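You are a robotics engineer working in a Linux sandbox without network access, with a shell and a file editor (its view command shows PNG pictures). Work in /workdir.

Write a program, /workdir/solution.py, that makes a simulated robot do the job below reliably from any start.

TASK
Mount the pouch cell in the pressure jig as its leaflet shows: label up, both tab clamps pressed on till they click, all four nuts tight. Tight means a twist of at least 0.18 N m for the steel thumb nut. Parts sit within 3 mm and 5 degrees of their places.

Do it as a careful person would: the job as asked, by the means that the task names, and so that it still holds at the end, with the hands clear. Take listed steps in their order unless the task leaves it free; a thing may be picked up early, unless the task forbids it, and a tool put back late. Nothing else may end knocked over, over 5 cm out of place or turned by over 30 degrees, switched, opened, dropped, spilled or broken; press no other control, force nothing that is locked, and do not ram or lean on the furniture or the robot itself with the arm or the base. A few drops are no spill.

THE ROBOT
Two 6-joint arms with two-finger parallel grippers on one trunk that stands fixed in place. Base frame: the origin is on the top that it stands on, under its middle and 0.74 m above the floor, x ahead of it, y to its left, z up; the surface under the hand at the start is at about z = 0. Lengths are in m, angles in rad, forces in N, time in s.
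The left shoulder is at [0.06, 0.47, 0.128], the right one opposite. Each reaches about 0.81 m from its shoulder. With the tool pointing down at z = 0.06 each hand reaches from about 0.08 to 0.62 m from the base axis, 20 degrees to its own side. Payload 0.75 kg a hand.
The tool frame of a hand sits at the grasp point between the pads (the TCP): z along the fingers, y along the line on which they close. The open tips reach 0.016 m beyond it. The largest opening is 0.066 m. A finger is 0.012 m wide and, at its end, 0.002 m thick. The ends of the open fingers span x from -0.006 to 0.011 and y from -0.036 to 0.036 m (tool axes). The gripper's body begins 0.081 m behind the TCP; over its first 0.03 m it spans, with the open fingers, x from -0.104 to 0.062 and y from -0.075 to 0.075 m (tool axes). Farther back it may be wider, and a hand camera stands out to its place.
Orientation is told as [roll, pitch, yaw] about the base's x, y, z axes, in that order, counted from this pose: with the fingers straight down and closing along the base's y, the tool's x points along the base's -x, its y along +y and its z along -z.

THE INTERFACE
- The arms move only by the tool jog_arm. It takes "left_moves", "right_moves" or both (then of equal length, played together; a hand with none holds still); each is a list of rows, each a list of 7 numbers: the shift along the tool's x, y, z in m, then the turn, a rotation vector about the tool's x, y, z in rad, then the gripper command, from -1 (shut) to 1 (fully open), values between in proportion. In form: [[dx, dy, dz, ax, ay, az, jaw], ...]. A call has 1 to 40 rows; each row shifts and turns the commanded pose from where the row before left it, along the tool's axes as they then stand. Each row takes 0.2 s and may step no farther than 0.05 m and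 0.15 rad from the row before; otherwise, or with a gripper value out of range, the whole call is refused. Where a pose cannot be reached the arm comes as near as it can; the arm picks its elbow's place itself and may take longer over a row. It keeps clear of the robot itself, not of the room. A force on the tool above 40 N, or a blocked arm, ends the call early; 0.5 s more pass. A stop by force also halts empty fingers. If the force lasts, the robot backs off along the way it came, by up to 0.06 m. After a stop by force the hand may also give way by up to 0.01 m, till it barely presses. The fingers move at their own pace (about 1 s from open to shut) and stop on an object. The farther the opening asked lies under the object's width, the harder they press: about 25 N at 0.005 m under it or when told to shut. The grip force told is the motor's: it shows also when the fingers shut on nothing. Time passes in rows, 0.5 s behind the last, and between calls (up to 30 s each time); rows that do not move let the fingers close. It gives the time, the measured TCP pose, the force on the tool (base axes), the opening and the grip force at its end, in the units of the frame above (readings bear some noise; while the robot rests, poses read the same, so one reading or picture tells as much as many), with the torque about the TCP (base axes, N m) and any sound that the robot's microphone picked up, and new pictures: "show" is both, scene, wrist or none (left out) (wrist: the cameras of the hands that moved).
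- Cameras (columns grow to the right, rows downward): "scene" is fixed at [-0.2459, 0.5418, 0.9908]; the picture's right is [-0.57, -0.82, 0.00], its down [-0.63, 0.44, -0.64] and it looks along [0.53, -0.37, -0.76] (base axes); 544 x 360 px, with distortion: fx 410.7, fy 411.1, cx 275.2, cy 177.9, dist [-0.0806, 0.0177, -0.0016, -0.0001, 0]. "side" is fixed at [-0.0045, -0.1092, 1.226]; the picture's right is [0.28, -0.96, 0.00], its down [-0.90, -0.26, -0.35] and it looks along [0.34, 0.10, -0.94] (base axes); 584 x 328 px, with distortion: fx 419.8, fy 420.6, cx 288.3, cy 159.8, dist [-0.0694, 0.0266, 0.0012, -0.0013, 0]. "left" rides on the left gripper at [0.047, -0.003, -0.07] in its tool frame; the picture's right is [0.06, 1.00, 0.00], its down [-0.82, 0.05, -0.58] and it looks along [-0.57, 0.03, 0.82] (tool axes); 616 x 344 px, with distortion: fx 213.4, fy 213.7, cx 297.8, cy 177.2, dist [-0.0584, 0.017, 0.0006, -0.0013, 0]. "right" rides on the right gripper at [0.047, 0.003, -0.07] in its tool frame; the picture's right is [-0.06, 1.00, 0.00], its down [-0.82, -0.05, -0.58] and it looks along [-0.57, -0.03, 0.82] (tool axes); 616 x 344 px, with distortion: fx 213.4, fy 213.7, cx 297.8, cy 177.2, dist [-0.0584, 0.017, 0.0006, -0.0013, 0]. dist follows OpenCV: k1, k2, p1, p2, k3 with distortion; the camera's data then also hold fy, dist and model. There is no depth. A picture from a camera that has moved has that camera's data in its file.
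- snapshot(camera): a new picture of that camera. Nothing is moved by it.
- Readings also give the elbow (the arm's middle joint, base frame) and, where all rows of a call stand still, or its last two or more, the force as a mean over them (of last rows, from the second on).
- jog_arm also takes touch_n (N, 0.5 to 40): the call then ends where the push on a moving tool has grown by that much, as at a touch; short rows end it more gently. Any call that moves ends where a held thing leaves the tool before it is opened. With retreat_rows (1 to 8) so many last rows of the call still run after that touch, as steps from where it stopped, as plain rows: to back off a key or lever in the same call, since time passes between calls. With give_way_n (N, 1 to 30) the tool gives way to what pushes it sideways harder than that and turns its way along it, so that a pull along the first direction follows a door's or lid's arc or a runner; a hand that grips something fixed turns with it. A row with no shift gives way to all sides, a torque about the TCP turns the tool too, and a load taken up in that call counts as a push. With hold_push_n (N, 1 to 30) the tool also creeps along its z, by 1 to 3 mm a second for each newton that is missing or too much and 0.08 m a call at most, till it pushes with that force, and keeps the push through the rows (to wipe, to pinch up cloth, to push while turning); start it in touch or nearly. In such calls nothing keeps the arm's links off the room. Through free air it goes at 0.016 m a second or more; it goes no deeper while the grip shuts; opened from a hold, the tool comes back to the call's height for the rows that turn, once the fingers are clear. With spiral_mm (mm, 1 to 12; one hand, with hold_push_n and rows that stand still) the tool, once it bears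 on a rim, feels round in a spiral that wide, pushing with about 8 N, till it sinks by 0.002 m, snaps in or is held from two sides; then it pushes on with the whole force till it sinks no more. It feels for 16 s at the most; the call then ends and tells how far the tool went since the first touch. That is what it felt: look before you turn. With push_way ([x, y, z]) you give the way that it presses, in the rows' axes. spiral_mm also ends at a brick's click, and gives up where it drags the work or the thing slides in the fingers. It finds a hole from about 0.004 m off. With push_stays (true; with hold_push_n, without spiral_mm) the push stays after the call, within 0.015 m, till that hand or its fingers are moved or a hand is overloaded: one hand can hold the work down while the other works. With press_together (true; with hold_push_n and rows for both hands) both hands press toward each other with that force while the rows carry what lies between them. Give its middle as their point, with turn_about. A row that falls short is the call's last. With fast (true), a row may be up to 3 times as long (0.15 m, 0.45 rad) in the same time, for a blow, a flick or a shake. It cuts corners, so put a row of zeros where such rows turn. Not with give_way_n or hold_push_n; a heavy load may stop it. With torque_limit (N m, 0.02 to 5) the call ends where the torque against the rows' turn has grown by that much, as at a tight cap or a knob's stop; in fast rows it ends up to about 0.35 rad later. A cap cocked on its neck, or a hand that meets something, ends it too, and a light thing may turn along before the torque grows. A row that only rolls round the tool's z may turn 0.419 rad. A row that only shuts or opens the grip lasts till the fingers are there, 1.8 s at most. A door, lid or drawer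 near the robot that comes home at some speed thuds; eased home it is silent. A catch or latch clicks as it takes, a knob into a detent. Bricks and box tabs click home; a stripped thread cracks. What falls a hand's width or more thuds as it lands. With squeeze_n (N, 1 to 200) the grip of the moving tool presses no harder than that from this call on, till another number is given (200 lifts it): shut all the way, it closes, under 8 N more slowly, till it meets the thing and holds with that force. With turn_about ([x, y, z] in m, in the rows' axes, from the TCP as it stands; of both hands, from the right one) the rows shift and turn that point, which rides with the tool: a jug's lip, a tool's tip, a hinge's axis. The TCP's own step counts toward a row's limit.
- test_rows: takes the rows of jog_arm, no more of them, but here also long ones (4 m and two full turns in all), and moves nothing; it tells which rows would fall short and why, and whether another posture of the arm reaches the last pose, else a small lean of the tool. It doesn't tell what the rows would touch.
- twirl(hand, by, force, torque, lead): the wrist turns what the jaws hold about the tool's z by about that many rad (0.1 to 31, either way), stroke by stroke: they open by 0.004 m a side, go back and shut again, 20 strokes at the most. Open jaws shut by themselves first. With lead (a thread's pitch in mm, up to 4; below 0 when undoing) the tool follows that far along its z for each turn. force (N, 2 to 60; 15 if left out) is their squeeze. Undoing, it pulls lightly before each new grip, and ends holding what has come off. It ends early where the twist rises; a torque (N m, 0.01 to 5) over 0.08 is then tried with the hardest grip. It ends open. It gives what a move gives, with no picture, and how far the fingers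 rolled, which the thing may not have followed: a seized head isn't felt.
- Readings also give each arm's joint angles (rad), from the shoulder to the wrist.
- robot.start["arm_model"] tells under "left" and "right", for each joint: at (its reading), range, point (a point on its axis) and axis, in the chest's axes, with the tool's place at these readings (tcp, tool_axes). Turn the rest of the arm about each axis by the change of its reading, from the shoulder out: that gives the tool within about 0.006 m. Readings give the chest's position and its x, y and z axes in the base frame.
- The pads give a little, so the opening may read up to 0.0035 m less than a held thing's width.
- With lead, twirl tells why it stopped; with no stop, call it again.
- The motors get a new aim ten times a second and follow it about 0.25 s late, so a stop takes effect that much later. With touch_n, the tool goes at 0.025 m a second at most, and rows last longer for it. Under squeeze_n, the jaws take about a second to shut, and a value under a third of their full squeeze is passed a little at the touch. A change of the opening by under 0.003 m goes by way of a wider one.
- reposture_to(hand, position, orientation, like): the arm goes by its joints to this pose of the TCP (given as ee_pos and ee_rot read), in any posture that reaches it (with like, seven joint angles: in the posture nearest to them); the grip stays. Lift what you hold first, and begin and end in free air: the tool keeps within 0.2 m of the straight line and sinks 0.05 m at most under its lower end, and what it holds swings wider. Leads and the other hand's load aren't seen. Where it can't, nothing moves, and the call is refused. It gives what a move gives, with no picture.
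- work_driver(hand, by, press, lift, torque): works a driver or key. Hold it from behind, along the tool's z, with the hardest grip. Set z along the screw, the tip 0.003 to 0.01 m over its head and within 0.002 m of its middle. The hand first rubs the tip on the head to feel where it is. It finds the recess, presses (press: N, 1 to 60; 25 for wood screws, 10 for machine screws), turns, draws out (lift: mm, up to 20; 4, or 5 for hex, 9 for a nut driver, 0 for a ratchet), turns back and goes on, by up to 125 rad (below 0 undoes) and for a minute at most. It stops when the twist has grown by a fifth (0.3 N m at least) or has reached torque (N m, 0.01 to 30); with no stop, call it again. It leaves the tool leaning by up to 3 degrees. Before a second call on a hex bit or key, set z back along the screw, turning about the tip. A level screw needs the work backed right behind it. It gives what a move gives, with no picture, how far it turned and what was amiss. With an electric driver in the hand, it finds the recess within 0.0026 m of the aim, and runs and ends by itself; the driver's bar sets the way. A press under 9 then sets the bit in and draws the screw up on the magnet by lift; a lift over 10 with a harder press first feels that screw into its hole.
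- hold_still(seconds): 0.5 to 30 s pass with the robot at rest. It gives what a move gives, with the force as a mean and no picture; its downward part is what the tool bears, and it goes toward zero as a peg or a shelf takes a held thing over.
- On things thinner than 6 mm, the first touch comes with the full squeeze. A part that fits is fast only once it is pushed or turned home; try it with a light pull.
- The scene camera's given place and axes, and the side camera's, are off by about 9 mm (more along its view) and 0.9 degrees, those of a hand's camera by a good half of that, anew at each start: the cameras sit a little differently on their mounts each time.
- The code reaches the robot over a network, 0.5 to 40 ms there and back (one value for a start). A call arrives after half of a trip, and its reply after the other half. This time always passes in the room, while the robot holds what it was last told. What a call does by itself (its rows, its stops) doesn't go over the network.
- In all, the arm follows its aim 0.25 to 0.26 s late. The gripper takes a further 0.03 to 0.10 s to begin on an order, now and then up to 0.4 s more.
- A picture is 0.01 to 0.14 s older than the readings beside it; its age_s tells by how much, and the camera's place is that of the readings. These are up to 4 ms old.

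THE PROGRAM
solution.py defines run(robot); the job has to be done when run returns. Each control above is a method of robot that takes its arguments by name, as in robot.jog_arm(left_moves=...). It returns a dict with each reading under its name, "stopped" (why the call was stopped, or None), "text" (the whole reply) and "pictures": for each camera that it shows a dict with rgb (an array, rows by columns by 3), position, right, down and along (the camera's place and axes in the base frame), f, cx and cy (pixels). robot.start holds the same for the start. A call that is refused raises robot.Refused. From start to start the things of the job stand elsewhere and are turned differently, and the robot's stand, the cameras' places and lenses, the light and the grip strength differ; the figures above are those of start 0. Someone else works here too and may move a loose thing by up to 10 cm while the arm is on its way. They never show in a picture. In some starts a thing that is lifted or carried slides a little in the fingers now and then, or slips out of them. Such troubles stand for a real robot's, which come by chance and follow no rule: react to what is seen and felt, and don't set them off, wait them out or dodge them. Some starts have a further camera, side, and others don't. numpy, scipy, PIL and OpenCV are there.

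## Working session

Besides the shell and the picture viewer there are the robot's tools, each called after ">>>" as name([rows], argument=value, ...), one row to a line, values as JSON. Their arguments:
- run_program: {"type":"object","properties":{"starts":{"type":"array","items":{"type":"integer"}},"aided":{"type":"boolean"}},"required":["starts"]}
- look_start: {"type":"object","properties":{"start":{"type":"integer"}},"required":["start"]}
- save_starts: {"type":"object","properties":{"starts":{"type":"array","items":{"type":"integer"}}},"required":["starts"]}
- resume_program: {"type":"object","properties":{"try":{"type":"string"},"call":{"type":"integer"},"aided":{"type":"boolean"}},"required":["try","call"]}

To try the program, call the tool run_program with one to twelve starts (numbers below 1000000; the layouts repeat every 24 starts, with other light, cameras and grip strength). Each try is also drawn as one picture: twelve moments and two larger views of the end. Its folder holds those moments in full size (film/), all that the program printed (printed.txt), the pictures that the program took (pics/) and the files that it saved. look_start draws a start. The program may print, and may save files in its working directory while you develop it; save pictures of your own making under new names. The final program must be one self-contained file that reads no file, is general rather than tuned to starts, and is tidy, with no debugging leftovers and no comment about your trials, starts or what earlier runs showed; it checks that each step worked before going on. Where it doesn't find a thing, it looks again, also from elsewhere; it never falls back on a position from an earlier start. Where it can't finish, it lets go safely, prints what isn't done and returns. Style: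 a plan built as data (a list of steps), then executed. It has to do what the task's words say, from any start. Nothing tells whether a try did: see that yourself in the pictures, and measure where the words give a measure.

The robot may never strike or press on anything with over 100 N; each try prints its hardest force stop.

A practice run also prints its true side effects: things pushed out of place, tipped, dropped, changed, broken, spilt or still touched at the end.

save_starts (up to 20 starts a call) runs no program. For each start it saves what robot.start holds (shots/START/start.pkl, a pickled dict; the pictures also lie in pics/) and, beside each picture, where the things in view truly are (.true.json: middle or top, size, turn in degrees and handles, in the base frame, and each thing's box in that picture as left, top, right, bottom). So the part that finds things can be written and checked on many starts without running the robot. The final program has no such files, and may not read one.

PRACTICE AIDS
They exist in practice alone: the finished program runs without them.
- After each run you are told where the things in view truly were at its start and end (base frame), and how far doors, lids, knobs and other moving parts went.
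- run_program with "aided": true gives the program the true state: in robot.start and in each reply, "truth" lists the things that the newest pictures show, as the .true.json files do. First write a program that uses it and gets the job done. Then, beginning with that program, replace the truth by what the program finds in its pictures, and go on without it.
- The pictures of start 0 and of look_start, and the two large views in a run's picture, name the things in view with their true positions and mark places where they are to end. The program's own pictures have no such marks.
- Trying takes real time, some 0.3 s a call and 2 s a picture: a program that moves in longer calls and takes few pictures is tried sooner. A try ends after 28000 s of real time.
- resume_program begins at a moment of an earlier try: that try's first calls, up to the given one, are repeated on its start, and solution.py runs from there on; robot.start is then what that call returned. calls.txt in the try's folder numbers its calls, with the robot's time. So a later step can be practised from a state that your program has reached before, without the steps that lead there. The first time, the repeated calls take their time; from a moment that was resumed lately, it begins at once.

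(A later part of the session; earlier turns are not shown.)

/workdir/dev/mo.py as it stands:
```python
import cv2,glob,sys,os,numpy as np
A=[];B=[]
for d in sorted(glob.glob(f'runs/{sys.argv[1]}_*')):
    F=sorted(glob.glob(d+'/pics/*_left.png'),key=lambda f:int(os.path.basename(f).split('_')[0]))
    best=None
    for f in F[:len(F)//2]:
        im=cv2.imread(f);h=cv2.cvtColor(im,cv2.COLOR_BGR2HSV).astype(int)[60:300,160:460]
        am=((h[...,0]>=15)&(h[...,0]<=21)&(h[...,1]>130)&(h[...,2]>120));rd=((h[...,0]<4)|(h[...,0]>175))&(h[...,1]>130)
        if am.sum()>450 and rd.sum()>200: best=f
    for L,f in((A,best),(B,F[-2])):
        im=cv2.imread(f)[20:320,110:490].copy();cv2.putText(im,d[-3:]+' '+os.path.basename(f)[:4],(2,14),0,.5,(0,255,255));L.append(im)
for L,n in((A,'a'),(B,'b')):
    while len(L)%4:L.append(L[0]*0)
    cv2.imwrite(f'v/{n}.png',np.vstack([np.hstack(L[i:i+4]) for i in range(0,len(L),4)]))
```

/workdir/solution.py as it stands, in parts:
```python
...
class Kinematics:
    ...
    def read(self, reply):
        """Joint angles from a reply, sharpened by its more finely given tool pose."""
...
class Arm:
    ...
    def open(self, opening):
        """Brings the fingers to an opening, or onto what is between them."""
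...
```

View /workdir/v/a.png

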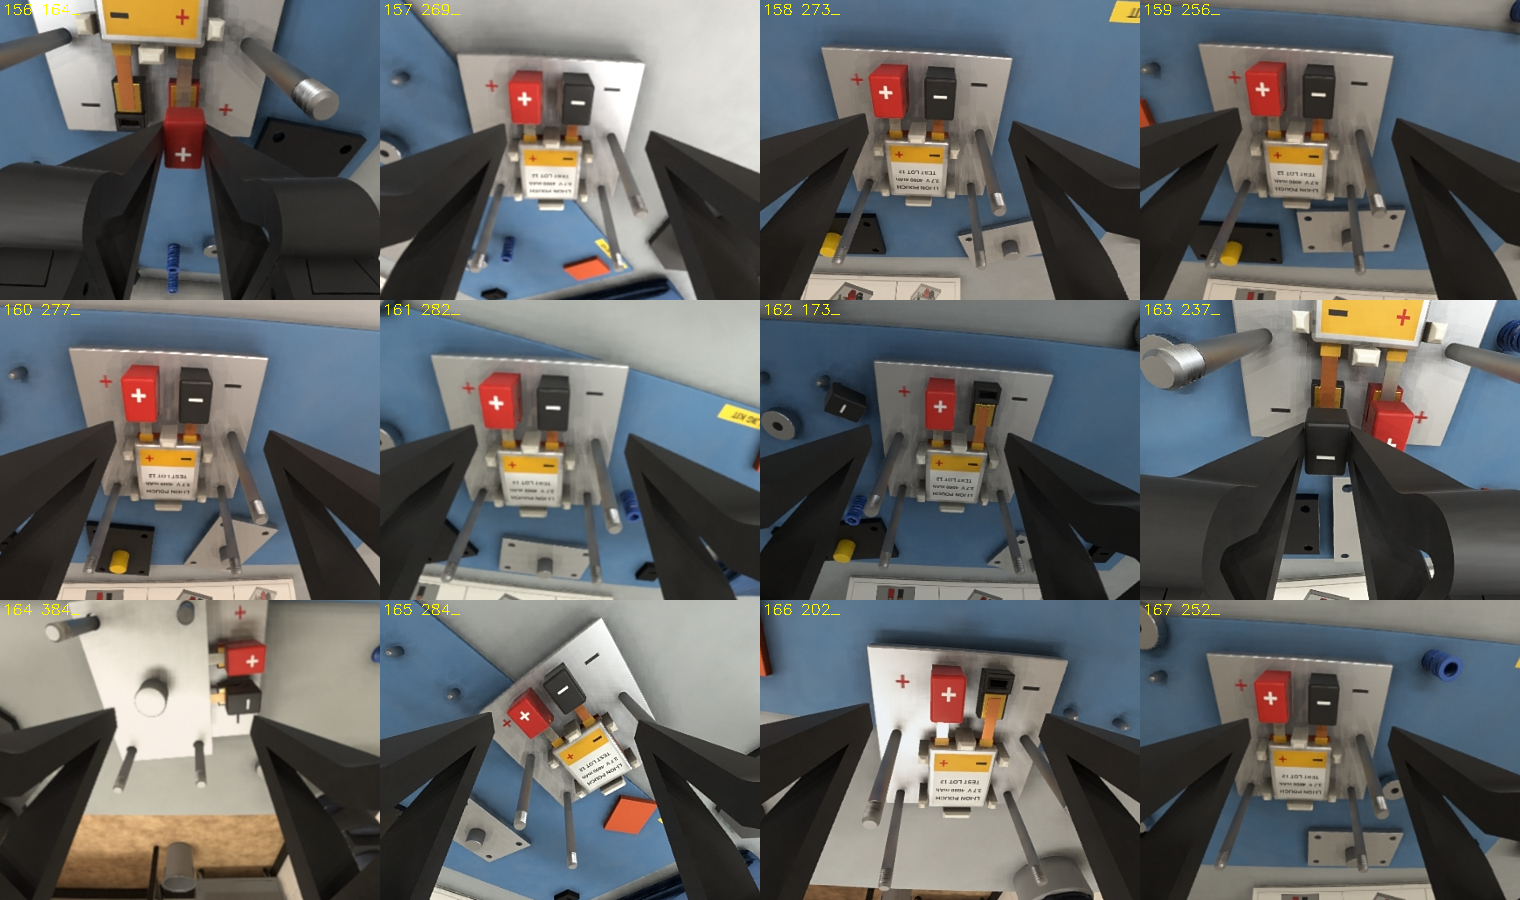

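View /workdir/v/b.png

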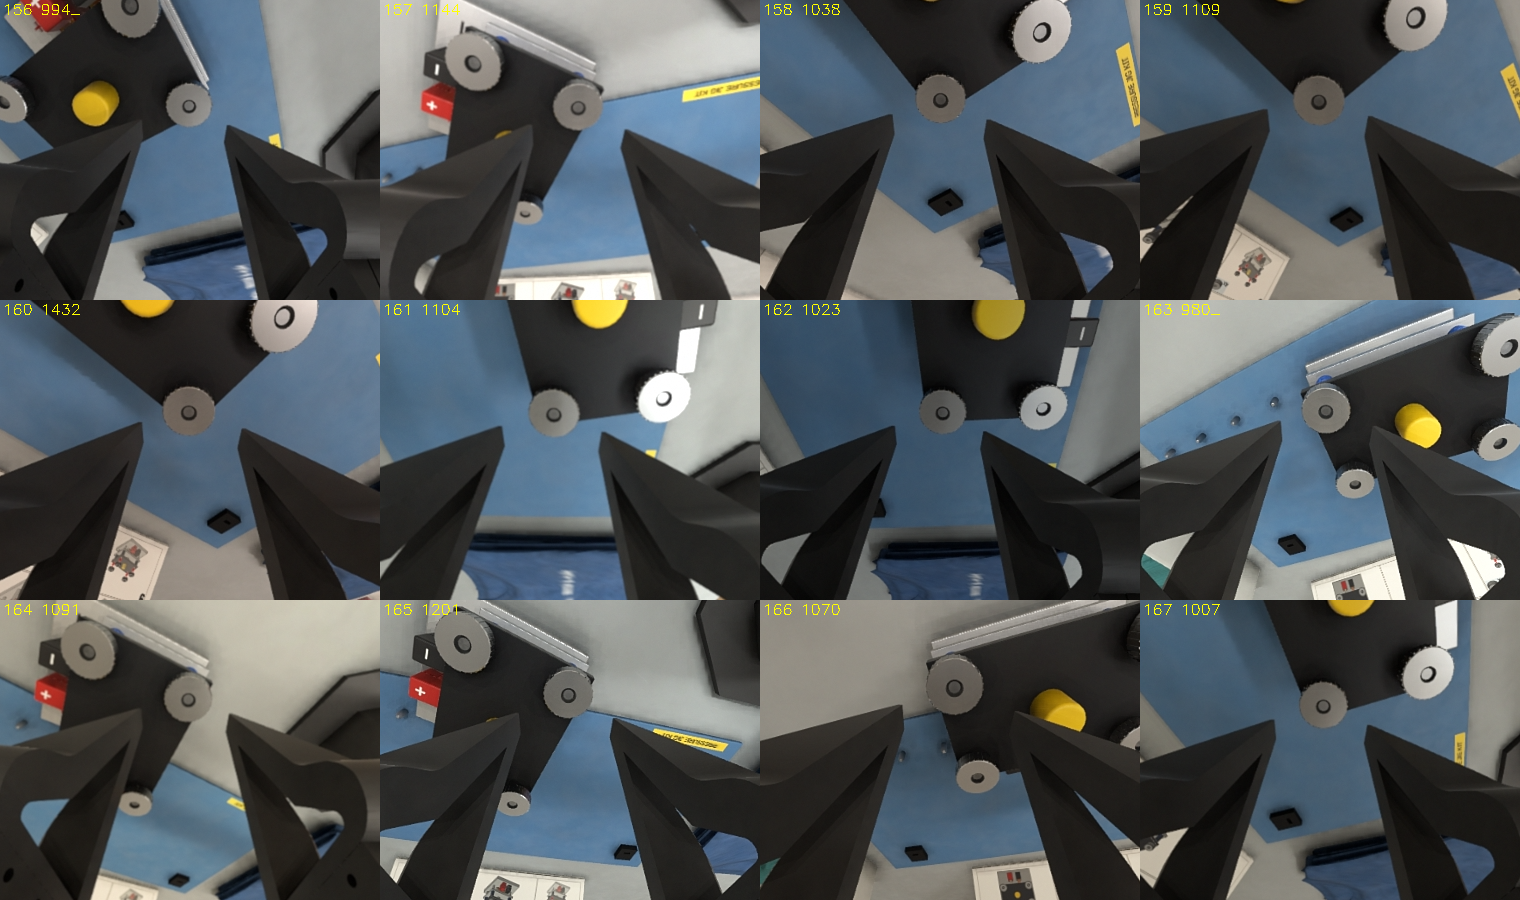

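>>> run_program(starts=[144,145,146,147,148,149,150,151,152,153,154,155])

```text
start 144: the program ran to its end; ended at 1396 s after 844 calls; force stops 0; side effects: none; picture: runs/045_start144/film.png
truly, at the start (base frame, m): jig base middle [0.307, 0.212, 0.056], turned 14.0 degrees; silicone pad middle [0.108, 0.233, 0.004], turned -144.0 degrees; silicone pad middle [0.156, 0.364, 0.004], turned -3.0 degrees; pouch cell middle [0.4, 0.422, 0.011], turned -37.0 degrees; pressure plate middle [0.475, 0.28, 0.02], turned -90.0 degrees; black top plate middle [0.475, 0.12, 0.021], turned -90.0 degrees; blue spring middle [0.336, 0.089, 0.021], turned -14.0 degrees; blue spring middle [0.174, 0.188, 0.015], turned -28.0 degrees; blue spring middle [0.274, 0.09, 0.021], turned -112.0 degrees; blue spring middle [0.419, -0.055, 0.021], turned -92.0 degrees; black tab clamp middle [0.535, 0.018, 0.016], turned 38.0 degrees; red tab clamp middle [0.299, 0.422, 0.016], turned -95.0 degrees; steel thumb nut middle [0.071, 0.107, 0.007], turned 79.0 degrees; steel thumb nut middle [0.134, 0.13, 0.007], turned 98.0 degrees; steel thumb nut middle [0.117, -0.058, 0.007], turned 43.0 degrees; steel thumb nut middle [0.505, -0.058, 0.013], turned 144.0 degrees
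truly, at the end (base frame, m): jig base middle [0.307, 0.214, 0.056], turned 14.0 degrees; silicone pad middle [0.301, 0.235, 0.044], turned -165.0 degrees; silicone pad middle [0.301, 0.236, 0.026], turned 14.0 degrees; pouch cell middle [0.306, 0.218, 0.035], turned 15.0 degrees; pressure plate middle [0.301, 0.235, 0.061], turned -165.0 degrees; black top plate middle [0.301, 0.235, 0.1], turned -165.0 degrees; blue spring middle [0.245, 0.251, 0.07], turned -16.0 degrees; blue spring middle [0.261, 0.193, 0.07], turned -38.0 degrees; blue spring middle [0.341, 0.277, 0.07], turned -98.0 degrees; blue spring middle [0.357, 0.219, 0.071], turned -78.0 degrees; black tab clamp middle [0.303, 0.165, 0.041], turned 14.0 degrees; red tab clamp middle [0.334, 0.173, 0.041], turned 14.0 degrees; steel thumb nut middle [0.26, 0.194, 0.1], turned 70.0 degrees; steel thumb nut middle [0.245, 0.252, 0.1], turned 140.0 degrees; steel thumb nut middle [0.342, 0.277, 0.1], turned 141.0 degrees; steel thumb nut middle [0.357, 0.219, 0.1], turned 119.0 degrees
All four nuts resist a twist of 0.23 N m.
The cell is mounted.

start 145: the program ran to its end; ended at 1611 s after 996 calls; force stops 0; side effects: none; picture: runs/045_start145/film.png
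truly, at the start (base frame, m): jig base middle [0.231, 0.228, 0.056], turned -142.0 degrees; silicone pad middle [0.239, 0.37, 0.01], turned -90.0 degrees; silicone pad middle [0.25, 0.457, 0.01], turned -172.0 degrees; pouch cell middle [0.486, 0.359, 0.011], turned -71.0 degrees; pressure plate middle [0.442, 0.242, 0.02], turned 176.0 degrees; black top plate middle [0.475, 0.12, 0.021], turned -90.0 degrees; blue spring middle [0.258, -0.034, 0.021], turned -111.0 degrees; blue spring middle [0.165, -0.139, 0.015], turned 87.0 degrees; blue spring middle [0.437, -0.043, 0.021], turned -92.0 degrees; blue spring middle [0.221, -0.054, 0.021], turned 122.0 degrees; black tab clamp middle [0.335, 0.08, 0.016], turned -162.0 degrees; red tab clamp middle [0.343, 0.456, 0.016], turned 29.0 degrees; steel thumb nut middle [0.353, 0.357, 0.013], turned 97.0 degrees; steel thumb nut middle [0.398, 0.019, 0.013], turned -167.0 degrees; steel thumb nut middle [0.533, -0.062, 0.013], turned 95.0 degrees; steel thumb nut middle [0.386, 0.085, 0.013], turned -23.0 degrees
truly, at the end (base frame, m): jig base middle [0.23, 0.228, 0.056], turned -144.0 degrees; silicone pad middle [0.243, 0.21, 0.025], turned -144.0 degrees; silicone pad middle [0.243, 0.211, 0.043], turned -144.0 degrees; pouch cell middle [0.233, 0.226, 0.034], turned -144.0 degrees; pressure plate middle [0.244, 0.21, 0.061], turned -144.0 degrees; black top plate middle [0.244, 0.21, 0.1], turned -144.0 degrees; blue spring middle [0.266, 0.264, 0.07], turned -15.0 degrees; blue spring middle [0.301, 0.216, 0.07], turned -79.0 degrees; blue spring middle [0.185, 0.205, 0.07], turned 91.0 degrees; black tab clamp middle [0.215, 0.275, 0.041], turned -144.0 degrees; red tab clamp middle [0.19, 0.256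, 0.041], turned -143.0 degrees; steel thumb nut middle [0.266, 0.264, 0.1], turned -24.0 degrees; steel thumb nut middle [0.22, 0.157, 0.1], turned 112.0 degrees; steel thumb nut middle [0.301, 0.216, 0.1], turned 172.0 degrees; steel thumb nut middle [0.185, 0.205, 0.1], turned -125.0 degrees; grey t-shirt middle [0.37, -0.468, 0.03], its own corners (two of the hem, then the upper outer ends) [[0.424, -0.538, 0.005], [0.407, -0.556, 0.006], [0.341, -0.51, 0.005], [0.358, -0.532, 0.005]], the middle of its top edge [0.337, -0.41, 0.032], 14% lying open
put on the top plate: the arm did not get through: stopped in row 12 (left hand): the held thing left the tool; the commanded pose is now the measured one
All four nuts resist a twist of 0.23 N m.
The cell is mounted.

start 146: the program ran to its end; ended at 1495 s after 908 calls; force stops 0; side effects: none; picture: runs/045_start146/film.png
truly, at the start (base frame, m): jig base middle [0.297, 0.21, 0.056], turned -90.0 degrees; silicone pad middle [0.124, 0.134, 0.004], turned -18.0 degrees; silicone pad middle [0.275, 0.469, 0.01], turned 69.0 degrees; pouch cell middle [0.41, 0.414, 0.011], turned 11.0 degrees; pressure plate middle [0.476, 0.237, 0.02], turned 73.0 degrees; black top plate middle [0.487, 0.099, 0.021], turned 2.0 degrees; blue spring middle [0.288, 0.366, 0.021], turned -23.0 degrees; blue spring middle [0.131, 0.309, 0.015], turned 138.0 degrees; blue spring middle [0.308, 0.301, 0.021], turned -171.0 degrees; blue spring middle [0.269, 0.107, 0.021], turned -144.0 degrees; black tab clamp middle [0.328, 0.081, 0.016], turned -124.0 degrees; red tab clamp middle [0.245, 0.305, 0.016], turned -62.0 degrees; steel thumb nut middle [0.164, 0.211, 0.007], turned 131.0 degrees;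 steel thumb nut middle [0.555, -0.072, 0.007], turned 141.0 degrees; steel thumb nut middle [0.205, 0.024, 0.011], turned 21.0 degrees; steel thumb nut middle [0.395, -0.026, 0.013], turned 77.0 degrees
truly, at the end (base frame, m): jig base middle [0.297, 0.21, 0.056], turned -91.0 degrees; silicone pad middle [0.319, 0.21, 0.025], turned 89.0 degrees; silicone pad middle [0.32, 0.21, 0.043], turned 89.0 degrees; pouch cell middle [0.301, 0.21, 0.034], turned -91.0 degrees; pressure plate middle [0.319, 0.21, 0.061], turned 89.0 degrees; black top plate middle [0.319, 0.211, 0.1], turned -91.0 degrees; blue spring middle [0.289, 0.16, 0.07], turned -26.0 degrees; blue spring middle [0.29, 0.261, 0.07], turned -128.0 degrees; blue spring middle [0.35, 0.259, 0.07], turned -43.0 degrees; black tab clamp middle [0.251, 0.227, 0.041], turned -90.0 degrees; red tab clamp middle [0.25, 0.195, 0.041], turned -90.0 degrees; steel thumb nut middle [0.348, 0.159, 0.1], turned 87.0 degrees; steel thumb nut middle [0.288, 0.16, 0.1], turned -60.0 degrees; steel thumb nut middle [0.35, 0.259, 0.1], turned -91.0 degrees; steel thumb nut middle [0.29, 0.26, 0.1], turned -4.0 degrees; jig kit board middle [0.375, 0.21, 0.01], turned -90.0 degrees
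All four nuts resist a twist of 0.23 N m.
The cell is mounted.

start 147: the program ran to its end; ended at 1552 s after 964 calls; force stops 0; side effects: none; picture: runs/045_start147/film.png
truly, at the start (base frame, m): jig base middle [0.288, 0.202, 0.056], turned -180.0 degrees; silicone pad middle [0.235, 0.359, 0.01], turned -11.0 degrees; silicone pad middle [0.243, 0.454, 0.01], turned -54.0 degrees; pouch cell middle [0.371, 0.354, 0.011], turned -2.0 degrees; pressure plate middle [0.475, 0.28, 0.02], turned -90.0 degrees; black top plate middle [0.475, 0.12, 0.021], turned -90.0 degrees; blue spring middle [0.225, 0.057, 0.021], turned 79.0 degrees; blue spring middle [0.284, -0.076, 0.021], turned -77.0 degrees; blue spring middle [0.475, -0.089, 0.015], turned 150.0 degrees; blue spring middle [0.113, -0.019, 0.015], turned 98.0 degrees; black tab clamp middle [0.406, 0.104, 0.016], turned -142.0 degrees; red tab clamp middle [0.555, 0.17, 0.01], turned 168.0 degrees; steel thumb nut middle [0.181, 0.227, 0.007], turned -95.0 degrees; steel thumb nut middle [0.041, 0.083, 0.007], turned -121.0 degrees; steel thumb nut middle [0.384, -0.033, 0.013], turned -88.0 degrees; steel thumb nut middle [0.117, 0.199, 0.007], turned 104.0 degrees
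truly, at the end (base frame, m): jig base middle [0.287, 0.203, 0.056], turned 178.0 degrees; silicone pad middle [0.287, 0.182, 0.025], turned -1.0 degrees; silicone pad middle [0.287, 0.181, 0.043], turned 179.0 degrees; pouch cell middle [0.287, 0.199, 0.034], turned 178.0 degrees; pressure plate middle [0.286, 0.18, 0.061], turned 178.0 degrees; black top plate middle [0.287, 0.181, 0.1], turned 178.0 degrees; blue spring middle [0.337, 0.209, 0.07], turned 79.0 degrees; blue spring middle [0.238, 0.212, 0.07], turned -25.0 degrees; blue spring middle [0.335, 0.149, 0.07], turned 148.0 degrees; blue spring middle [0.236, 0.152, 0.07], turned 108.0 degrees; black tab clamp middle [0.304, 0.249, 0.041], turned 179.0 degrees; red tab clamp middle [0.272, 0.25, 0.041], turned 179.0 degrees; steel thumb nut middle [0.237, 0.212, 0.1], turned -93.0 degrees; steel thumb nut middle [0.337, 0.21, 0.1], turned 76.0 degrees; steel thumb nut middle [0.235, 0.152, 0.1], turned -160.0 degrees; steel thumb nut middle [0.335, 0.15, 0.1], turned 29.0 degrees
All four nuts resist a twist of 0.23 N m.
The cell is mounted.

start 148: the program ran to its end; ended at 1560 s after 955 calls; force stops 0; side effects: none; picture: runs/045_start148/film.png
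truly, at the start (base frame, m): jig base middle [0.3, 0.208, 0.056], turned 167.0 degrees; silicone pad middle [0.129, 0.176, 0.004], turned 170.0 degrees; silicone pad middle [0.27, 0.44, 0.01], turned -90.0 degrees; pouch cell middle [0.371, 0.434, 0.011], turned -119.0 degrees; pressure plate middle [0.475, 0.28, 0.02], turned -90.0 degrees; black top plate middle [0.482, 0.077, 0.021], turned -179.0 degrees; blue spring middle [0.107, 0.313, 0.015], turned 110.0 degrees; blue spring middle [0.177, 0.07, 0.015], turned 118.0 degrees; blue spring middle [0.359, -0.042, 0.021], turned -136.0 degrees; blue spring middle [0.42, -0.014, 0.021], turned -139.0 degrees; black tab clamp middle [0.507, -0.099, 0.014], turned 154.0 degrees; red tab clamp middle [0.531, 0.449, 0.016], turned 149.0 degrees; steel thumb nut middle [0.269, -0.034, 0.013], turned 178.0 degrees; steel thumb nut middle [0.269, 0.057, 0.013], turned -110.0 degrees; steel thumb nut middle [0.363, 0.076, 0.013], turned 35.0 degrees; steel thumb nut middle [0.204, -0.007, 0.01], turned 135.0 degrees
truly, at the end (base frame, m): jig base middle [0.3, 0.208, 0.056], turned 167.0 degrees; silicone pad middle [0.294, 0.186, 0.025], turned 167.0 degrees; silicone pad middle [0.296, 0.186, 0.043], turned 167.0 degrees; pouch cell middle [0.299, 0.204, 0.034], turned 168.0 degrees; pressure plate middle [0.295, 0.185, 0.061], turned 167.0 degrees; black top plate middle [0.295, 0.185, 0.1], turned 167.0 degrees; blue spring middle [0.239, 0.168, 0.07], turned 53.0 degrees; blue spring middle [0.35, 0.203, 0.07], turned 146.0 degrees; blue spring middle [0.337, 0.144, 0.07], turned -128.0 degrees; blue spring middle [0.253, 0.226, 0.07], turned -160.0 degrees; black tab clamp middle [0.326, 0.249, 0.041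], turned 167.0 degrees; red tab clamp middle [0.295, 0.256, 0.041], turned 168.0 degrees; steel thumb nut middle [0.239, 0.168, 0.1], turned 153.0 degrees; steel thumb nut middle [0.35, 0.203, 0.1], turned -111.0 degrees; steel thumb nut middle [0.253, 0.226, 0.1], turned -18.0 degrees; steel thumb nut middle [0.337, 0.145, 0.1], turned 9.0 degrees
screw on nut 3: the arm did not get through: stopped in row 8 (left hand): the held thing left the tool; the commanded pose is now the measured one
All four nuts resist a twist of 0.23 N m.
The cell is mounted.

start 149: the program ran to its end; ended at 1682 s after 1065 calls; force stops 0; side effects: none; picture: runs/045_start149/film.png
truly, at the start (base frame, m): jig base middle [0.297, 0.21, 0.056], turned -90.0 degrees; silicone pad middle [0.135, 0.352, 0.004], turned -4.0 degrees; silicone pad middle [0.27, 0.44, 0.01], turned -90.0 degrees; pouch cell middle [0.393, 0.453, 0.011], turned 65.0 degrees; pressure plate middle [0.459, 0.271, 0.02], turned -169.0 degrees; black top plate middle [0.475, 0.12, 0.021], turned -90.0 degrees; blue spring middle [0.126, 0.172, 0.015], turned 17.0 degrees; blue spring middle [0.215, -0.094, 0.015], turned 159.0 degrees; blue spring middle [0.408, 0.122, 0.021], turned 123.0 degrees; blue spring middle [0.281, -0.062, 0.021], turned -177.0 degrees; black tab clamp middle [0.192, 0.115, 0.014], turned 81.0 degrees; red tab clamp middle [0.498, 0.419, 0.016], turned -76.0 degrees; steel thumb nut middle [0.554, -0.041, 0.007], turned 101.0 degrees; steel thumb nut middle [0.17, 0.18, 0.007], turned 163.0 degrees; steel thumb nut middle [0.297, 0.312, 0.013], turned -23.0 degrees; steel thumb nut middle [0.358, -0.038, 0.013], turned -163.0 degrees
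truly, at the end (base frame, m): jig base middle [0.298, 0.21, 0.056], turned -91.0 degrees; silicone pad middle [0.32, 0.21, 0.025], turned 89.0 degrees; silicone pad middle [0.32, 0.209, 0.043], turned -90.0 degrees; pouch cell middle [0.302, 0.21, 0.034], turned -90.0 degrees; pressure plate middle [0.321, 0.21, 0.061], turned 89.0 degrees; black top plate middle [0.321, 0.21, 0.1], turned -91.0 degrees; blue spring middle [0.35, 0.16, 0.07], turned 48.0 degrees; blue spring middle [0.291, 0.26, 0.07], turned -168.0 degrees; blue spring middle [0.351, 0.26, 0.07], turned 78.0 degrees; blue spring middle [0.29, 0.161, 0.07], turned 138.0 degrees; black tab clamp middle [0.252, 0.226, 0.041], turned -91.0 degrees; red tab clamp middle [0.252, 0.194, 0.041], turned -91.0 degrees; steel thumb nut middle [0.29, 0.16, 0.1], turned 68.0 degrees; steel thumb nut middle [0.35, 0.16, 0.1], turned 119.0 degrees; steel thumb nut middle [0.351, 0.259, 0.1], turned -158.0 degrees; steel thumb nut middle [0.291, 0.26, 0.1], turned 135.0 degrees
screw on nut 1: the thumb nut is no longer where it was
screw on nut 1: the thumb nut is no longer where it was
All four nuts resist a twist of 0.23 N m.
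The cell is mounted.

start 150: the program ran to its end; ended at 1705 s after 1063 calls; force stops 0; side effects: none; picture: runs/045_start150/film.png
truly, at the start (base frame, m): jig base middle [0.271, 0.173, 0.056], turned -90.0 degrees; silicone pad middle [0.189, 0.364, 0.008], turned 171.0 degrees; silicone pad middle [0.251, 0.442, 0.01], turned 175.0 degrees; pouch cell middle [0.353, 0.346, 0.011], turned 180.0 degrees; pressure plate middle [0.475, 0.28, 0.02], turned -90.0 degrees; black top plate middle [0.475, 0.12, 0.021], turned -90.0 degrees; blue spring middle [0.245, 0.335, 0.021], turned 168.0 degrees; blue spring middle [0.21, -0.096, 0.007], turned 163.0 degrees; blue spring middle [0.17, 0.186, 0.015], turned -156.0 degrees; blue spring middle [0.497, -0.077, 0.021], turned 109.0 degrees; black tab clamp middle [0.633, -0.031, 0.01], turned 57.0 degrees; red tab clamp middle [0.55, 0.359, 0.01], turned -154.0 degrees; steel thumb nut middle [0.091, 0.239, 0.007], turned -93.0 degrees; steel thumb nut middle [0.368, -0.067, 0.013], turned -77.0 degrees; steel thumb nut middle [0.397, 0.245, 0.013], turned 173.0 degrees; steel thumb nut middle [0.118, 0.052, 0.007], turned 79.0 degrees
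truly, at the end (base frame, m): jig base middle [0.27, 0.173, 0.056], turned -90.0 degrees; silicone pad middle [0.292, 0.174, 0.025], turned 90.0 degrees; silicone pad middle [0.292, 0.173, 0.043], turned -90.0 degrees; pouch cell middle [0.274, 0.174, 0.034], turned -90.0 degrees; pressure plate middle [0.293, 0.173, 0.061], turned -90.0 degrees; black top plate middle [0.293, 0.174, 0.1], turned -90.0 degrees; blue spring middle [0.323, 0.124, 0.07], turned -80.0 degrees; blue spring middle [0.322, 0.224, 0.07], turned -64.0 degrees; blue spring middle [0.262, 0.224, 0.07], turned 160.0 degrees; blue spring middle [0.263, 0.124, 0.07], turned 132.0 degrees; black tab clamp middle [0.224, 0.189, 0.041], turned -90.0 degrees; red tab clamp middle [0.224, 0.157, 0.041], turned -89.0 degrees; steel thumb nut middle [0.322, 0.223, 0.1], turned 176.0 degrees; steel thumb nut middle [0.323, 0.123, 0.1], turned -113.0 degrees; steel thumb nut middle [0.262, 0.223, 0.1], turned 53.0 degrees; steel thumb nut middle [0.263, 0.123, 0.1], turned 26.0 degrees
All four nuts resist a twist of 0.23 N m.
The cell is mounted.

start 151: the program ran to its end; ended at 1738 s after 1031 calls; force stops 0; side effects: none; picture: runs/045_start151/film.png
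truly, at the start (base frame, m): jig base middle [0.297, 0.21, 0.056], turned -90.0 degrees; silicone pad middle [0.356, 0.428, 0.01], turned -41.0 degrees; silicone pad middle [0.257, 0.318, 0.01], turned 89.0 degrees; pouch cell middle [0.118, 0.238, 0.005], turned -87.0 degrees; pressure plate middle [0.455, 0.31, 0.02], turned -6.0 degrees; black top plate middle [0.491, 0.146, 0.021], turned 45.0 degrees; blue spring middle [0.191, -0.036, 0.015], turned -37.0 degrees; blue spring middle [0.196, 0.144, 0.015], turned -89.0 degrees; blue spring middle [0.314, -0.066, 0.021], turned 76.0 degrees; blue spring middle [0.216, 0.076, 0.021], turned -96.0 degrees; black tab clamp middle [0.397, -0.09, 0.01], turned 111.0 degrees; red tab clamp middle [0.489, 0.402, 0.016], turned -78.0 degrees; steel thumb nut middle [0.305, 0.115, 0.013], turned -4.0 degrees; steel thumb nut middle [0.085, 0.012, 0.007], turned 40.0 degrees; steel thumb nut middle [0.266, 0.045, 0.013], turned -98.0 degrees; steel thumb nut middle [0.402, 0.02, 0.013], turned 163.0 degrees
truly, at the end (base frame, m): jig base middle [0.297, 0.21, 0.056], turned -90.0 degrees; silicone pad middle [0.319, 0.21, 0.044], turned -90.0 degrees; silicone pad middle [0.319, 0.21, 0.026], turned 90.0 degrees; pouch cell middle [0.301, 0.21, 0.035], turned -90.0 degrees; pressure plate middle [0.319, 0.211, 0.061], turned -90.0 degrees; black top plate middle [0.319, 0.21, 0.1], turned 90.0 degrees; blue spring middle [0.29, 0.16, 0.071], turned -44.0 degrees; blue spring middle [0.349, 0.26, 0.07], turned 127.0 degrees; black tab clamp middle [0.251, 0.226, 0.041], turned -90.0 degrees; red tab clamp middle [0.251, 0.194, 0.041], turned -91.0 degrees; steel thumb nut middle [0.349, 0.161, 0.1], turned 71.0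 degrees; steel thumb nut middle [0.349, 0.261, 0.1], turned 107.0 degrees; steel thumb nut middle [0.289, 0.26, 0.1], turned -131.0 degrees; steel thumb nut middle [0.289, 0.16, 0.1], turned 156.0 degrees; jig kit board middle [0.375, 0.21, 0.01], turned -90.0 degrees; grey t-shirt middle [0.37, -0.468, 0.03], its own corners (two of the hem, then the upper outer ends) [[0.424, -0.538, 0.005], [0.407, -0.556, 0.006], [0.341, -0.51, 0.005], [0.358, -0.532, 0.005]], the middle of its top edge [0.337, -0.41, 0.032], 14% lying open
lay in the cell, label up: the arm did not get through: stopped in row 10 (left hand): the held thing left the tool; the commanded pose is now the measured one
press on the black clamp: the black tab clamp is no longer where it was
All four nuts resist a twist of 0.21 N m.
The cell is mounted.

start 152: the program ran to its end; ended at 1741 s after 1069 calls; force stops 0; side effects: none; picture: runs/045_start152/film.png
truly, at the start (base frame, m): jig base middle [0.196, 0.199, 0.053], turned -3.0 degrees; silicone pad middle [0.098, 0.335, 0.004], turned -156.0 degrees; silicone pad middle [0.362, 0.315, 0.01], turned 154.0 degrees; pouch cell middle [0.375, 0.46, 0.011], turned 86.0 degrees; pressure plate middle [0.457, 0.315, 0.02], turned 92.0 degrees; black top plate middle [0.475, 0.12, 0.021], turned -90.0 degrees; blue spring middle [0.31, 0.063, 0.021], turned 59.0 degrees; blue spring middle [0.41, 0.199, 0.021], turned 115.0 degrees; blue spring middle [0.24, 0.296, 0.021], turned -78.0 degrees; blue spring middle [0.557, -0.067, 0.015], turned -56.0 degrees; black tab clamp middle [0.216, -0.035, 0.016], turned 13.0 degrees; red tab clamp middle [0.498, 0.419, 0.017], turned 147.0 degrees; steel thumb nut middle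 [0.506, -0.069, 0.013], turned -159.0 degrees; steel thumb nut middle [0.384, 0.114, 0.013], turned 110.0 degrees; steel thumb nut middle [0.192, 0.062, 0.007], turned -27.0 degrees; steel thumb nut middle [0.302, 0.015, 0.013], turned 17.0 degrees
truly, at the end (base frame, m): jig base middle [0.19, 0.2, 0.053], turned -10.0 degrees; silicone pad middle [0.195, 0.222, 0.023], turned 171.0 degrees; silicone pad middle [0.194, 0.223, 0.04], turned -10.0 degrees; pouch cell middle [0.191, 0.205, 0.032], turned -10.0 degrees; pressure plate middle [0.193, 0.223, 0.058], turned -10.0 degrees; black top plate middle [0.191, 0.223, 0.097], turned 170.0 degrees; blue spring middle [0.149, 0.261, 0.064], turned 69.0 degrees; blue spring middle [0.247, 0.242, 0.07], turned 99.0 degrees; blue spring middle [0.139, 0.202, 0.065], turned -78.0 degrees; blue spring middle [0.237, 0.183, 0.071], turned -132.0 degrees; black tab clamp middle [0.166, 0.157, 0.037], turned -10.0 degrees; red tab clamp middle [0.198, 0.151, 0.039], turned -11.0 degrees; steel thumb nut middle [0.148, 0.261, 0.094], turned -41.0 degrees; steel thumb nut middle [0.246, 0.243, 0.1], turned 31.0 degrees; steel thumb nut middle [0.235, 0.184, 0.101], turned -89.0 degrees; steel thumb nut middle [0.137, 0.202, 0.095], turned -101.0 degrees
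lay in the lower pad: the silicone pad is no longer where it was
All four nuts resist a twist of 0.22 N m.
The cell is mounted.

start 153: the program ran to its end; ended at 1742 s after 1116 calls; force stops 0; side effects: none; picture: runs/045_start153/film.png
truly, at the start (base frame, m): jig base middle [0.298, 0.21, 0.056], turned -90.0 degrees; silicone pad middle [0.19, 0.428, 0.008], turned -172.0 degrees; silicone pad middle [0.309, 0.441, 0.01], turned 99.0 degrees; pouch cell middle [0.176, 0.211, 0.005], turned 4.0 degrees; pressure plate middle [0.491, 0.345, 0.02], turned 88.0 degrees; black top plate middle [0.475, 0.12, 0.021], turned -90.0 degrees; blue spring middle [0.563, 0.175, 0.007], turned 92.0 degrees; blue spring middle [0.163, 0.11, 0.015], turned -40.0 degrees; blue spring middle [0.537, -0.058, 0.021], turned -92.0 degrees; blue spring middle [0.408, -0.095, 0.007], turned 0.0 degrees; black tab clamp middle [0.208, -0.028, 0.013], turned -66.0 degrees; red tab clamp middle [0.387, 0.383, 0.016], turned -68.0 degrees; steel thumb nut middle [0.526, 0.02, 0.013], turned -123.0 degrees; steel thumb nut middle [0.272, -0.072, 0.013], turned -47.0 degrees; steel thumb nut middle [0.191, 0.316, 0.007], turned -174.0 degrees; steel thumb nut middle [0.411, -0.005, 0.013], turned 83.0 degrees
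truly, at the end (base frame, m): jig base middle [0.297, 0.211, 0.056], turned -90.0 degrees; silicone pad middle [0.319, 0.211, 0.025], turned 90.0 degrees; silicone pad middle [0.321, 0.21, 0.043], turned 90.0 degrees; pouch cell middle [0.302, 0.21, 0.034], turned -90.0 degrees; pressure plate middle [0.32, 0.211, 0.061], turned 90.0 degrees; black top plate middle [0.32, 0.211, 0.1], turned -90.0 degrees; blue spring middle [0.35, 0.261, 0.07], turned 54.0 degrees; blue spring middle [0.35, 0.16, 0.07], turned 172.0 degrees; blue spring middle [0.29, 0.161, 0.07], turned -174.0 degrees; black tab clamp middle [0.252, 0.227, 0.041], turned -90.0 degrees; red tab clamp middle [0.251, 0.195, 0.041], turned -90.0 degrees; steel thumb nut middle [0.35, 0.26, 0.1], turned 139.0 degrees; steel thumb nut middle [0.29, 0.161, 0.1], turned -112.0 degrees; steel thumb nut middle [0.35, 0.16, 0.1], turned 126.0 degrees; steel thumb nut middle [0.29, 0.261, 0.1], turned -154.0 degrees; grey t-shirt middle [0.37, -0.468, 0.03], its own corners (two of the hem, then the upper outer ends) [[0.424, -0.538, 0.005], [0.407, -0.556, 0.006], [0.341, -0.51, 0.005], [0.358, -0.532, 0.005]], the middle of its top edge [0.337, -0.41, 0.032], 14% lying open
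All four nuts resist a twist of 0.21 N m.
The cell is mounted.

start 154: the program ran to its end; ended at 1256 s after 768 calls; force stops 0; side effects: none; picture: runs/045_start154/film.png
truly, at the start (base frame, m): jig base middle [0.297, 0.21, 0.056], turned -90.0 degrees; silicone pad middle [0.259, 0.39, 0.01], turned -156.0 degrees; silicone pad middle [0.127, 0.325, 0.004], turned 163.0 degrees; pouch cell middle [0.359, 0.409, 0.011], turned -49.0 degrees; pressure plate middle [0.47, 0.254, 0.02], turned -15.0 degrees; black top plate middle [0.475, 0.12, 0.021], turned -90.0 degrees; blue spring middle [0.292, -0.095, 0.007], turned -178.0 degrees; blue spring middle [0.192, 0.026, 0.015], turned -57.0 degrees; blue spring middle [0.401, -0.047, 0.021], turned 38.0 degrees; blue spring middle [0.299, 0.12, 0.021], turned 115.0 degrees; black tab clamp middle [0.403, 0.081, 0.016], turned -91.0 degrees; red tab clamp middle [0.508, 0.34, 0.016], turned 85.0 degrees; steel thumb nut middle [0.35, 0.063, 0.013], turned -157.0 degrees; steel thumb nut middle [0.288, 0.005, 0.013], turned -117.0 degrees; steel thumb nut middle [0.343, 0.317, 0.013], turned -87.0 degrees; steel thumb nut middle [0.158, 0.125, 0.007], turned -134.0 degrees
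truly, at the end (base frame, m): jig base middle [0.298, 0.21, 0.056], turned -90.0 degrees; silicone pad middle [0.32, 0.21, 0.044], turned -90.0 degrees; silicone pad middle [0.32, 0.21, 0.026], turned -90.0 degrees; pouch cell middle [0.303, 0.209, 0.035], turned -90.0 degrees; pressure plate middle [0.321, 0.21, 0.061], turned -90.0 degrees; black top plate middle [0.321, 0.21, 0.1], turned -90.0 degrees; blue spring middle [0.351, 0.26, 0.07], turned -66.0 degrees; blue spring middle [0.29, 0.26, 0.07], turned -19.0 degrees; blue spring middle [0.291, 0.16, 0.07], turned 66.0 degrees; blue spring middle [0.35, 0.16, 0.07], turned -23.0 degrees; black tab clamp middle [0.252, 0.226, 0.041], turned -89.0 degrees; red tab clamp middle [0.252, 0.194, 0.041], turned -90.0 degrees; steel thumb nut middle [0.29, 0.16, 0.1], turned 140.0 degrees; steel thumb nut middle [0.35, 0.16, 0.1], turned -82.0 degrees; steel thumb nut middle [0.29, 0.26, 0.1], turned -60.0 degrees; steel thumb nut middle [0.35, 0.26, 0.1], turned -41.0 degrees
All four nuts resist a twist of 0.24 N m.
The cell is mounted.

start 155: the program ran to its end; ended at 1781 s after 1104 calls; force stops 0; side effects: none; picture: runs/045_start155/film.png
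truly, at the start (base frame, m): jig base middle [0.295, 0.195, 0.056], turned 96.0 degrees; silicone pad middle [0.3, 0.067, 0.01], turned 3.0 degrees; silicone pad middle [0.187, 0.425, 0.008], turned -162.0 degrees; pouch cell middle [0.382, 0.455, 0.011], turned -105.0 degrees; pressure plate middle [0.492, 0.271, 0.02], turned 51.0 degrees; black top plate middle [0.475, 0.12, 0.021], turned -90.0 degrees; blue spring middle [0.191, 0.021, 0.015], turned 113.0 degrees; blue spring middle [0.261, -0.013, 0.021], turned -141.0 degrees; blue spring middle [0.428, 0.007, 0.021], turned 129.0 degrees; blue spring middle [0.363, -0.051, 0.021], turned -135.0 degrees; black tab clamp middle [0.477, 0.026, 0.016], turned -44.0 degrees; red tab clamp middle [0.36, 0.332, 0.016], turned -161.0 degrees; steel thumb nut middle [0.145, 0.11, 0.007], turned 66.0 degrees; steel thumb nut middle [0.529, -0.019, 0.013], turned 12.0 degrees; steel thumb nut middle [0.372, -0.007, 0.013], turned -1.0 degrees; steel thumb nut middle [0.504, -0.067, 0.013], turned -116.0 degrees
truly, at the end (base frame, m): jig base middle [0.295, 0.195, 0.056], turned 96.0 degrees; silicone pad middle [0.274, 0.192, 0.025], turned 94.0 degrees; silicone pad middle [0.273, 0.193, 0.043], turned 95.0 degrees; pouch cell middle [0.291, 0.194, 0.034], turned 95.0 degrees; pressure plate middle [0.273, 0.193, 0.061], turned 95.0 degrees; black top plate middle [0.273, 0.192, 0.1], turned -84.0 degrees; blue spring middle [0.307, 0.146, 0.07], turned 163.0 degrees; blue spring middle [0.238, 0.24, 0.07], turned -129.0 degrees; blue spring middle [0.248, 0.14, 0.07], turned 85.0 degrees; blue spring middle [0.298, 0.245, 0.07], turned -63.0 degrees; black tab clamp middle [0.343, 0.183, 0.041], turned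 95.0 degrees; red tab clamp middle [0.34, 0.215, 0.041], turned 96.0 degrees; steel thumb nut middle [0.238, 0.239, 0.1], turned -26.0 degrees; steel thumb nut middle [0.298, 0.245, 0.1], turned -55.0 degrees; steel thumb nut middle [0.307, 0.146, 0.1], turned -69.0 degrees; steel thumb nut middle [0.248, 0.14, 0.1], turned 79.0 degrees
press on the black clamp: the black tab clamp is no longer where it was
put on spring 2: the spring is no longer where it was
screw on nut 4: the arm did not get through: stopped in row 8 (left hand): the held thing left the tool; the commanded pose is now the measured one
All four nuts resist a twist of 0.23 N m.
The cell is mounted.
```

```bash
cd /workdir && python - <<'EOF'
import re
s=open('dev/chk.py').read()
new='''D={
144:dict(jig=[(307,214,56,14)],pad=[(301,235,44,-165),(301,236,26,14)],cell=[(306,218,35,15)],pp=[(301,235,61,-165)],tp=[(301,235,100,-165)],sp=[(245,251,70),(261,193,70),(341,277,70),(357,219,71)],bk=[(303,165,41,14)],rd=[(334,173,41,14)],nut=[(260,194,100),(245,252,100),(342,277,100),(357,219,100)]),
145:dict(jig=[(230,228,56,-144)],pad=[(243,210,25,-144),(243,211,43,-144)],cell=[(233,226,34,-144)],pp=[(244,210,61,-144)],tp=[(244,210,100,-144)],sp=[(266,264,70),(301,216,70),(185,205,70)],bk=[(215,275,41,-144)],rd=[(190,256,41,-143)],nut=[(266,264,100),(220,157,100),(301,216,100),(185,205,100)]),
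146:dict(jig=[(297,210,56,-91)],pad=[(319,210,25,89),(320,210,43,89)],cell=[(301,210,34,-91)],pp=[(319,210,61,89)],tp=[(319,211,100,-91)],sp=[(289,160,70),(290,261,70),(350,259,70)],bk=[(251,227,41,-90)],rd=[(250,195,41,-90)],nut=[(348,159,100),(288,160,100),(350,259,100),(290,260,100)]),
147:dict(jig=[(287,203,56,178)],pad=[(287,182,25,-1),(287,181,43,179)],cell=[(287,199,34,178)],pp=[(286,180,61,178)],tp=[(287,181,100,178)],sp=[(337,209,70),(238,212,70),(335,149,70),(236,152,70)],bk=[(304,249,41,179)],rd=[(272,250,41,179)],nut=[(237,212,100),(337,210,100),(235,152,100),(335,150,100)]),
148:dict(jig=[(300,208,56,167)],pad=[(294,186,25,167),(296,186,43,167)],cell=[(299,204,34,168)],pp=[(295,185,61,167)],tp=[(295,185,100,167)],sp=[(239,168,70),(350,203,70),(337,144,70),(253,226,70)],bk=[(326,249,41,167)],rd=[(295,256,41,168)],nut=[(239,168,100),(350,203,100),(253,226,100),(337,145,100)]),
149:dict(jig=[(298,210,56,-91)],pad=[(320,210,25,89),(320,209,43,-90)],cell=[(302,210,34,-90)],pp=[(321,210,61,89)],tp=[(321,210,100,-91)],sp=[(350,160,70),(291,260,70),(351,260,70),(290,161,70)],bk=[(252,226,41,-91)],rd=[(252,194,41,-91)],nut=[(290,160,100),(350,160,100),(351,259,100),(291,260,100)]),
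150:dict(jig=[(270,173,56,-90)],pad=[(292,174,25,90),(292,173,43,-90)],cell=[(274,174,34,-90)],pp=[(293,173,61,-90)],tp=[(293,174,100,-90)],sp=[(323,124,70),(322,224,70),(262,224,70),(263,124,70)],bk=[(224,189,41,-90)],rd=[(224,157,41,-89)],nut=[(322,223,100),(323,123,100),(262,223,100),(263,123,100)]),
151:dict(jig=[(297,210,56,-90)],pad=[(319,210,44,-90),(319,210,26,90)],cell=[(301,210,35,-90)],pp=[(319,211,61,-90)],tp=[(319,210,100,90)],sp=[(290,160,71),(349,260,70)],bk=[(251,226,41,-90)],rd=[(251,194,41,-91)],nut=[(349,161,100),(349,261,100),(289,260,100),(289,160,100)]),
152:dict(jig=[(190,200,53,-10)],pad=[(195,222,23,171),(194,223,40,-10)],cell=[(191,205,32,-10)],pp=[(193,223,58,-10)],tp=[(191,223,97,170)],sp=[(149,261,64),(247,242,70),(139,202,65),(237,183,71)],bk=[(166,157,37,-10)],rd=[(198,151,39,-11)],nut=[(148,261,94),(246,243,100),(235,184,101),(137,202,95)]),
153:dict(jig=[(297,211,56,-90)],pad=[(319,211,25,90),(321,210,43,90)],cell=[(302,210,34,-90)],pp=[(320,211,61,90)],tp=[(320,211,100,-90)],sp=[(350,261,70),(350,160,70),(290,161,70)],bk=[(252,227,41,-90)],rd=[(251,195,41,-90)],nut=[(350,260,100),(290,161,100),(350,160,100),(290,261,100)]),
154:dict(jig=[(298,210,56,-90)],pad=[(320,210,44,-90),(320,210,26,-90)],cell=[(303,209,35,-90)],pp=[(321,210,61,-90)],tp=[(321,210,100,-90)],sp=[(351,260,70),(290,260,70),(291,160,70),(350,160,70)],bk=[(252,226,41,-89)],rd=[(252,194,41,-90)],nut=[(290,160,100),(350,160,100),(290,260,100),(350,260,100)]),
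155:dict(jig=[(295,195,56,96)],pad=[(274,192,25,94),(273,193,43,95)],cell=[(291,194,34,95)],pp=[(273,193,61,95)],tp=[(273,192,100,-84)],sp=[(307,146,70),(238,240,70),(248,140,70),(298,245,70)],bk=[(343,183,41,95)],rd=[(340,215,41,96)],nut=[(238,239,100),(298,245,100),(307,146,100),(248,140,100)]),
}
P=['''
exec(re.sub(r'D=\{.*?\n\}\nP=\[',lambda m:new,s,flags=re.S))
EOF
python dev/mo.py 045
python - <<'EOF'
import cv2,glob,os,numpy as np
F=sorted(glob.glob('/workdir/runs/044_start164/pics/*_left.png'),key=lambda f:int(os.path.basename(f).split('_')[0]))
F=[f for f in F if 170<int(os.path.basename(f).split('_')[0])<300][::4][:24]
L=[cv2.resize(cv2.imread(f),(308,172)) for f in F]
while len(L)%5:L.append(L[0]*0)
cv2.imwrite('/workdir/v/c.png',np.vstack([np.hstack(L[i:i+5]) for i in range(0,len(L),5)]))
EOF
grep -h -c "held thing left" runs/04[45]_*/printed.txt | paste -sd' '; cat runs/04[45]_*/printed.txt | sed 's/^[^:]*: //; s/row [0-9]*/row N/' | sort | uniq -c | sort -rn; cmp solution.py solution_044.py && echo same
```

```text
144 worst 0.9 mm turn 1 tilt 0.1
145 worst 1.2 mm turn 1 tilt 0.1
146 worst 1.2 mm turn 1 tilt 0.0
147 worst 1.2 mm turn 1 tilt 0.1
148 worst 1.2 mm turn 1 tilt 0.2
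149 worst 0.9 mm turn 1 tilt 0.2
150 worst 0.8 mm turn 1 tilt 0.2
151 worst 0.9 mm turn 1 tilt 0.2
152 worst 1.2 mm turn 1 tilt 3.2
153 worst 1.2 mm turn 0 tilt 0.1
154 worst 1.2 mm turn 1 tilt 0.1
155 worst 1.1 mm turn 2 tilt 0.2
0 1 2 1 2 0 1 0 1 2 0 0 0 1 0 0 1 0 0 1 0 0 0 1
     24 The cell is mounted.
     15 All four nuts resist a twist of 0.23 N m.
     14 the arm did not get through: stopped in row N (left hand): the held thing left the tool; the commanded pose is now the measured one
      5 the thumb nut is no longer where it was
      4 All four nuts resist a twist of 0.24 N m.
      3 the pressure plate is no longer where it was
      3 the black tab clamp is no longer where it was
      3 All four nuts resist a twist of 0.21 N m.
      2 the top plate does not go all the way down
      2 the spring is no longer where it was
      2 the pouch cell is no longer where it was
      2 All four nuts resist a twist of 0.22 N m.
      1 the spring does not go all the way down
      1 the silicone pad is no longer where it was
      1 the pouch cell has slid too far in the fingers
      1 the fingers do not hold the thumb nut as they should
      1 the arm does not reach the pose it needs
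      1 the arm did not get through: out of reach
      1 no loose pressure plate is in sight
same
```

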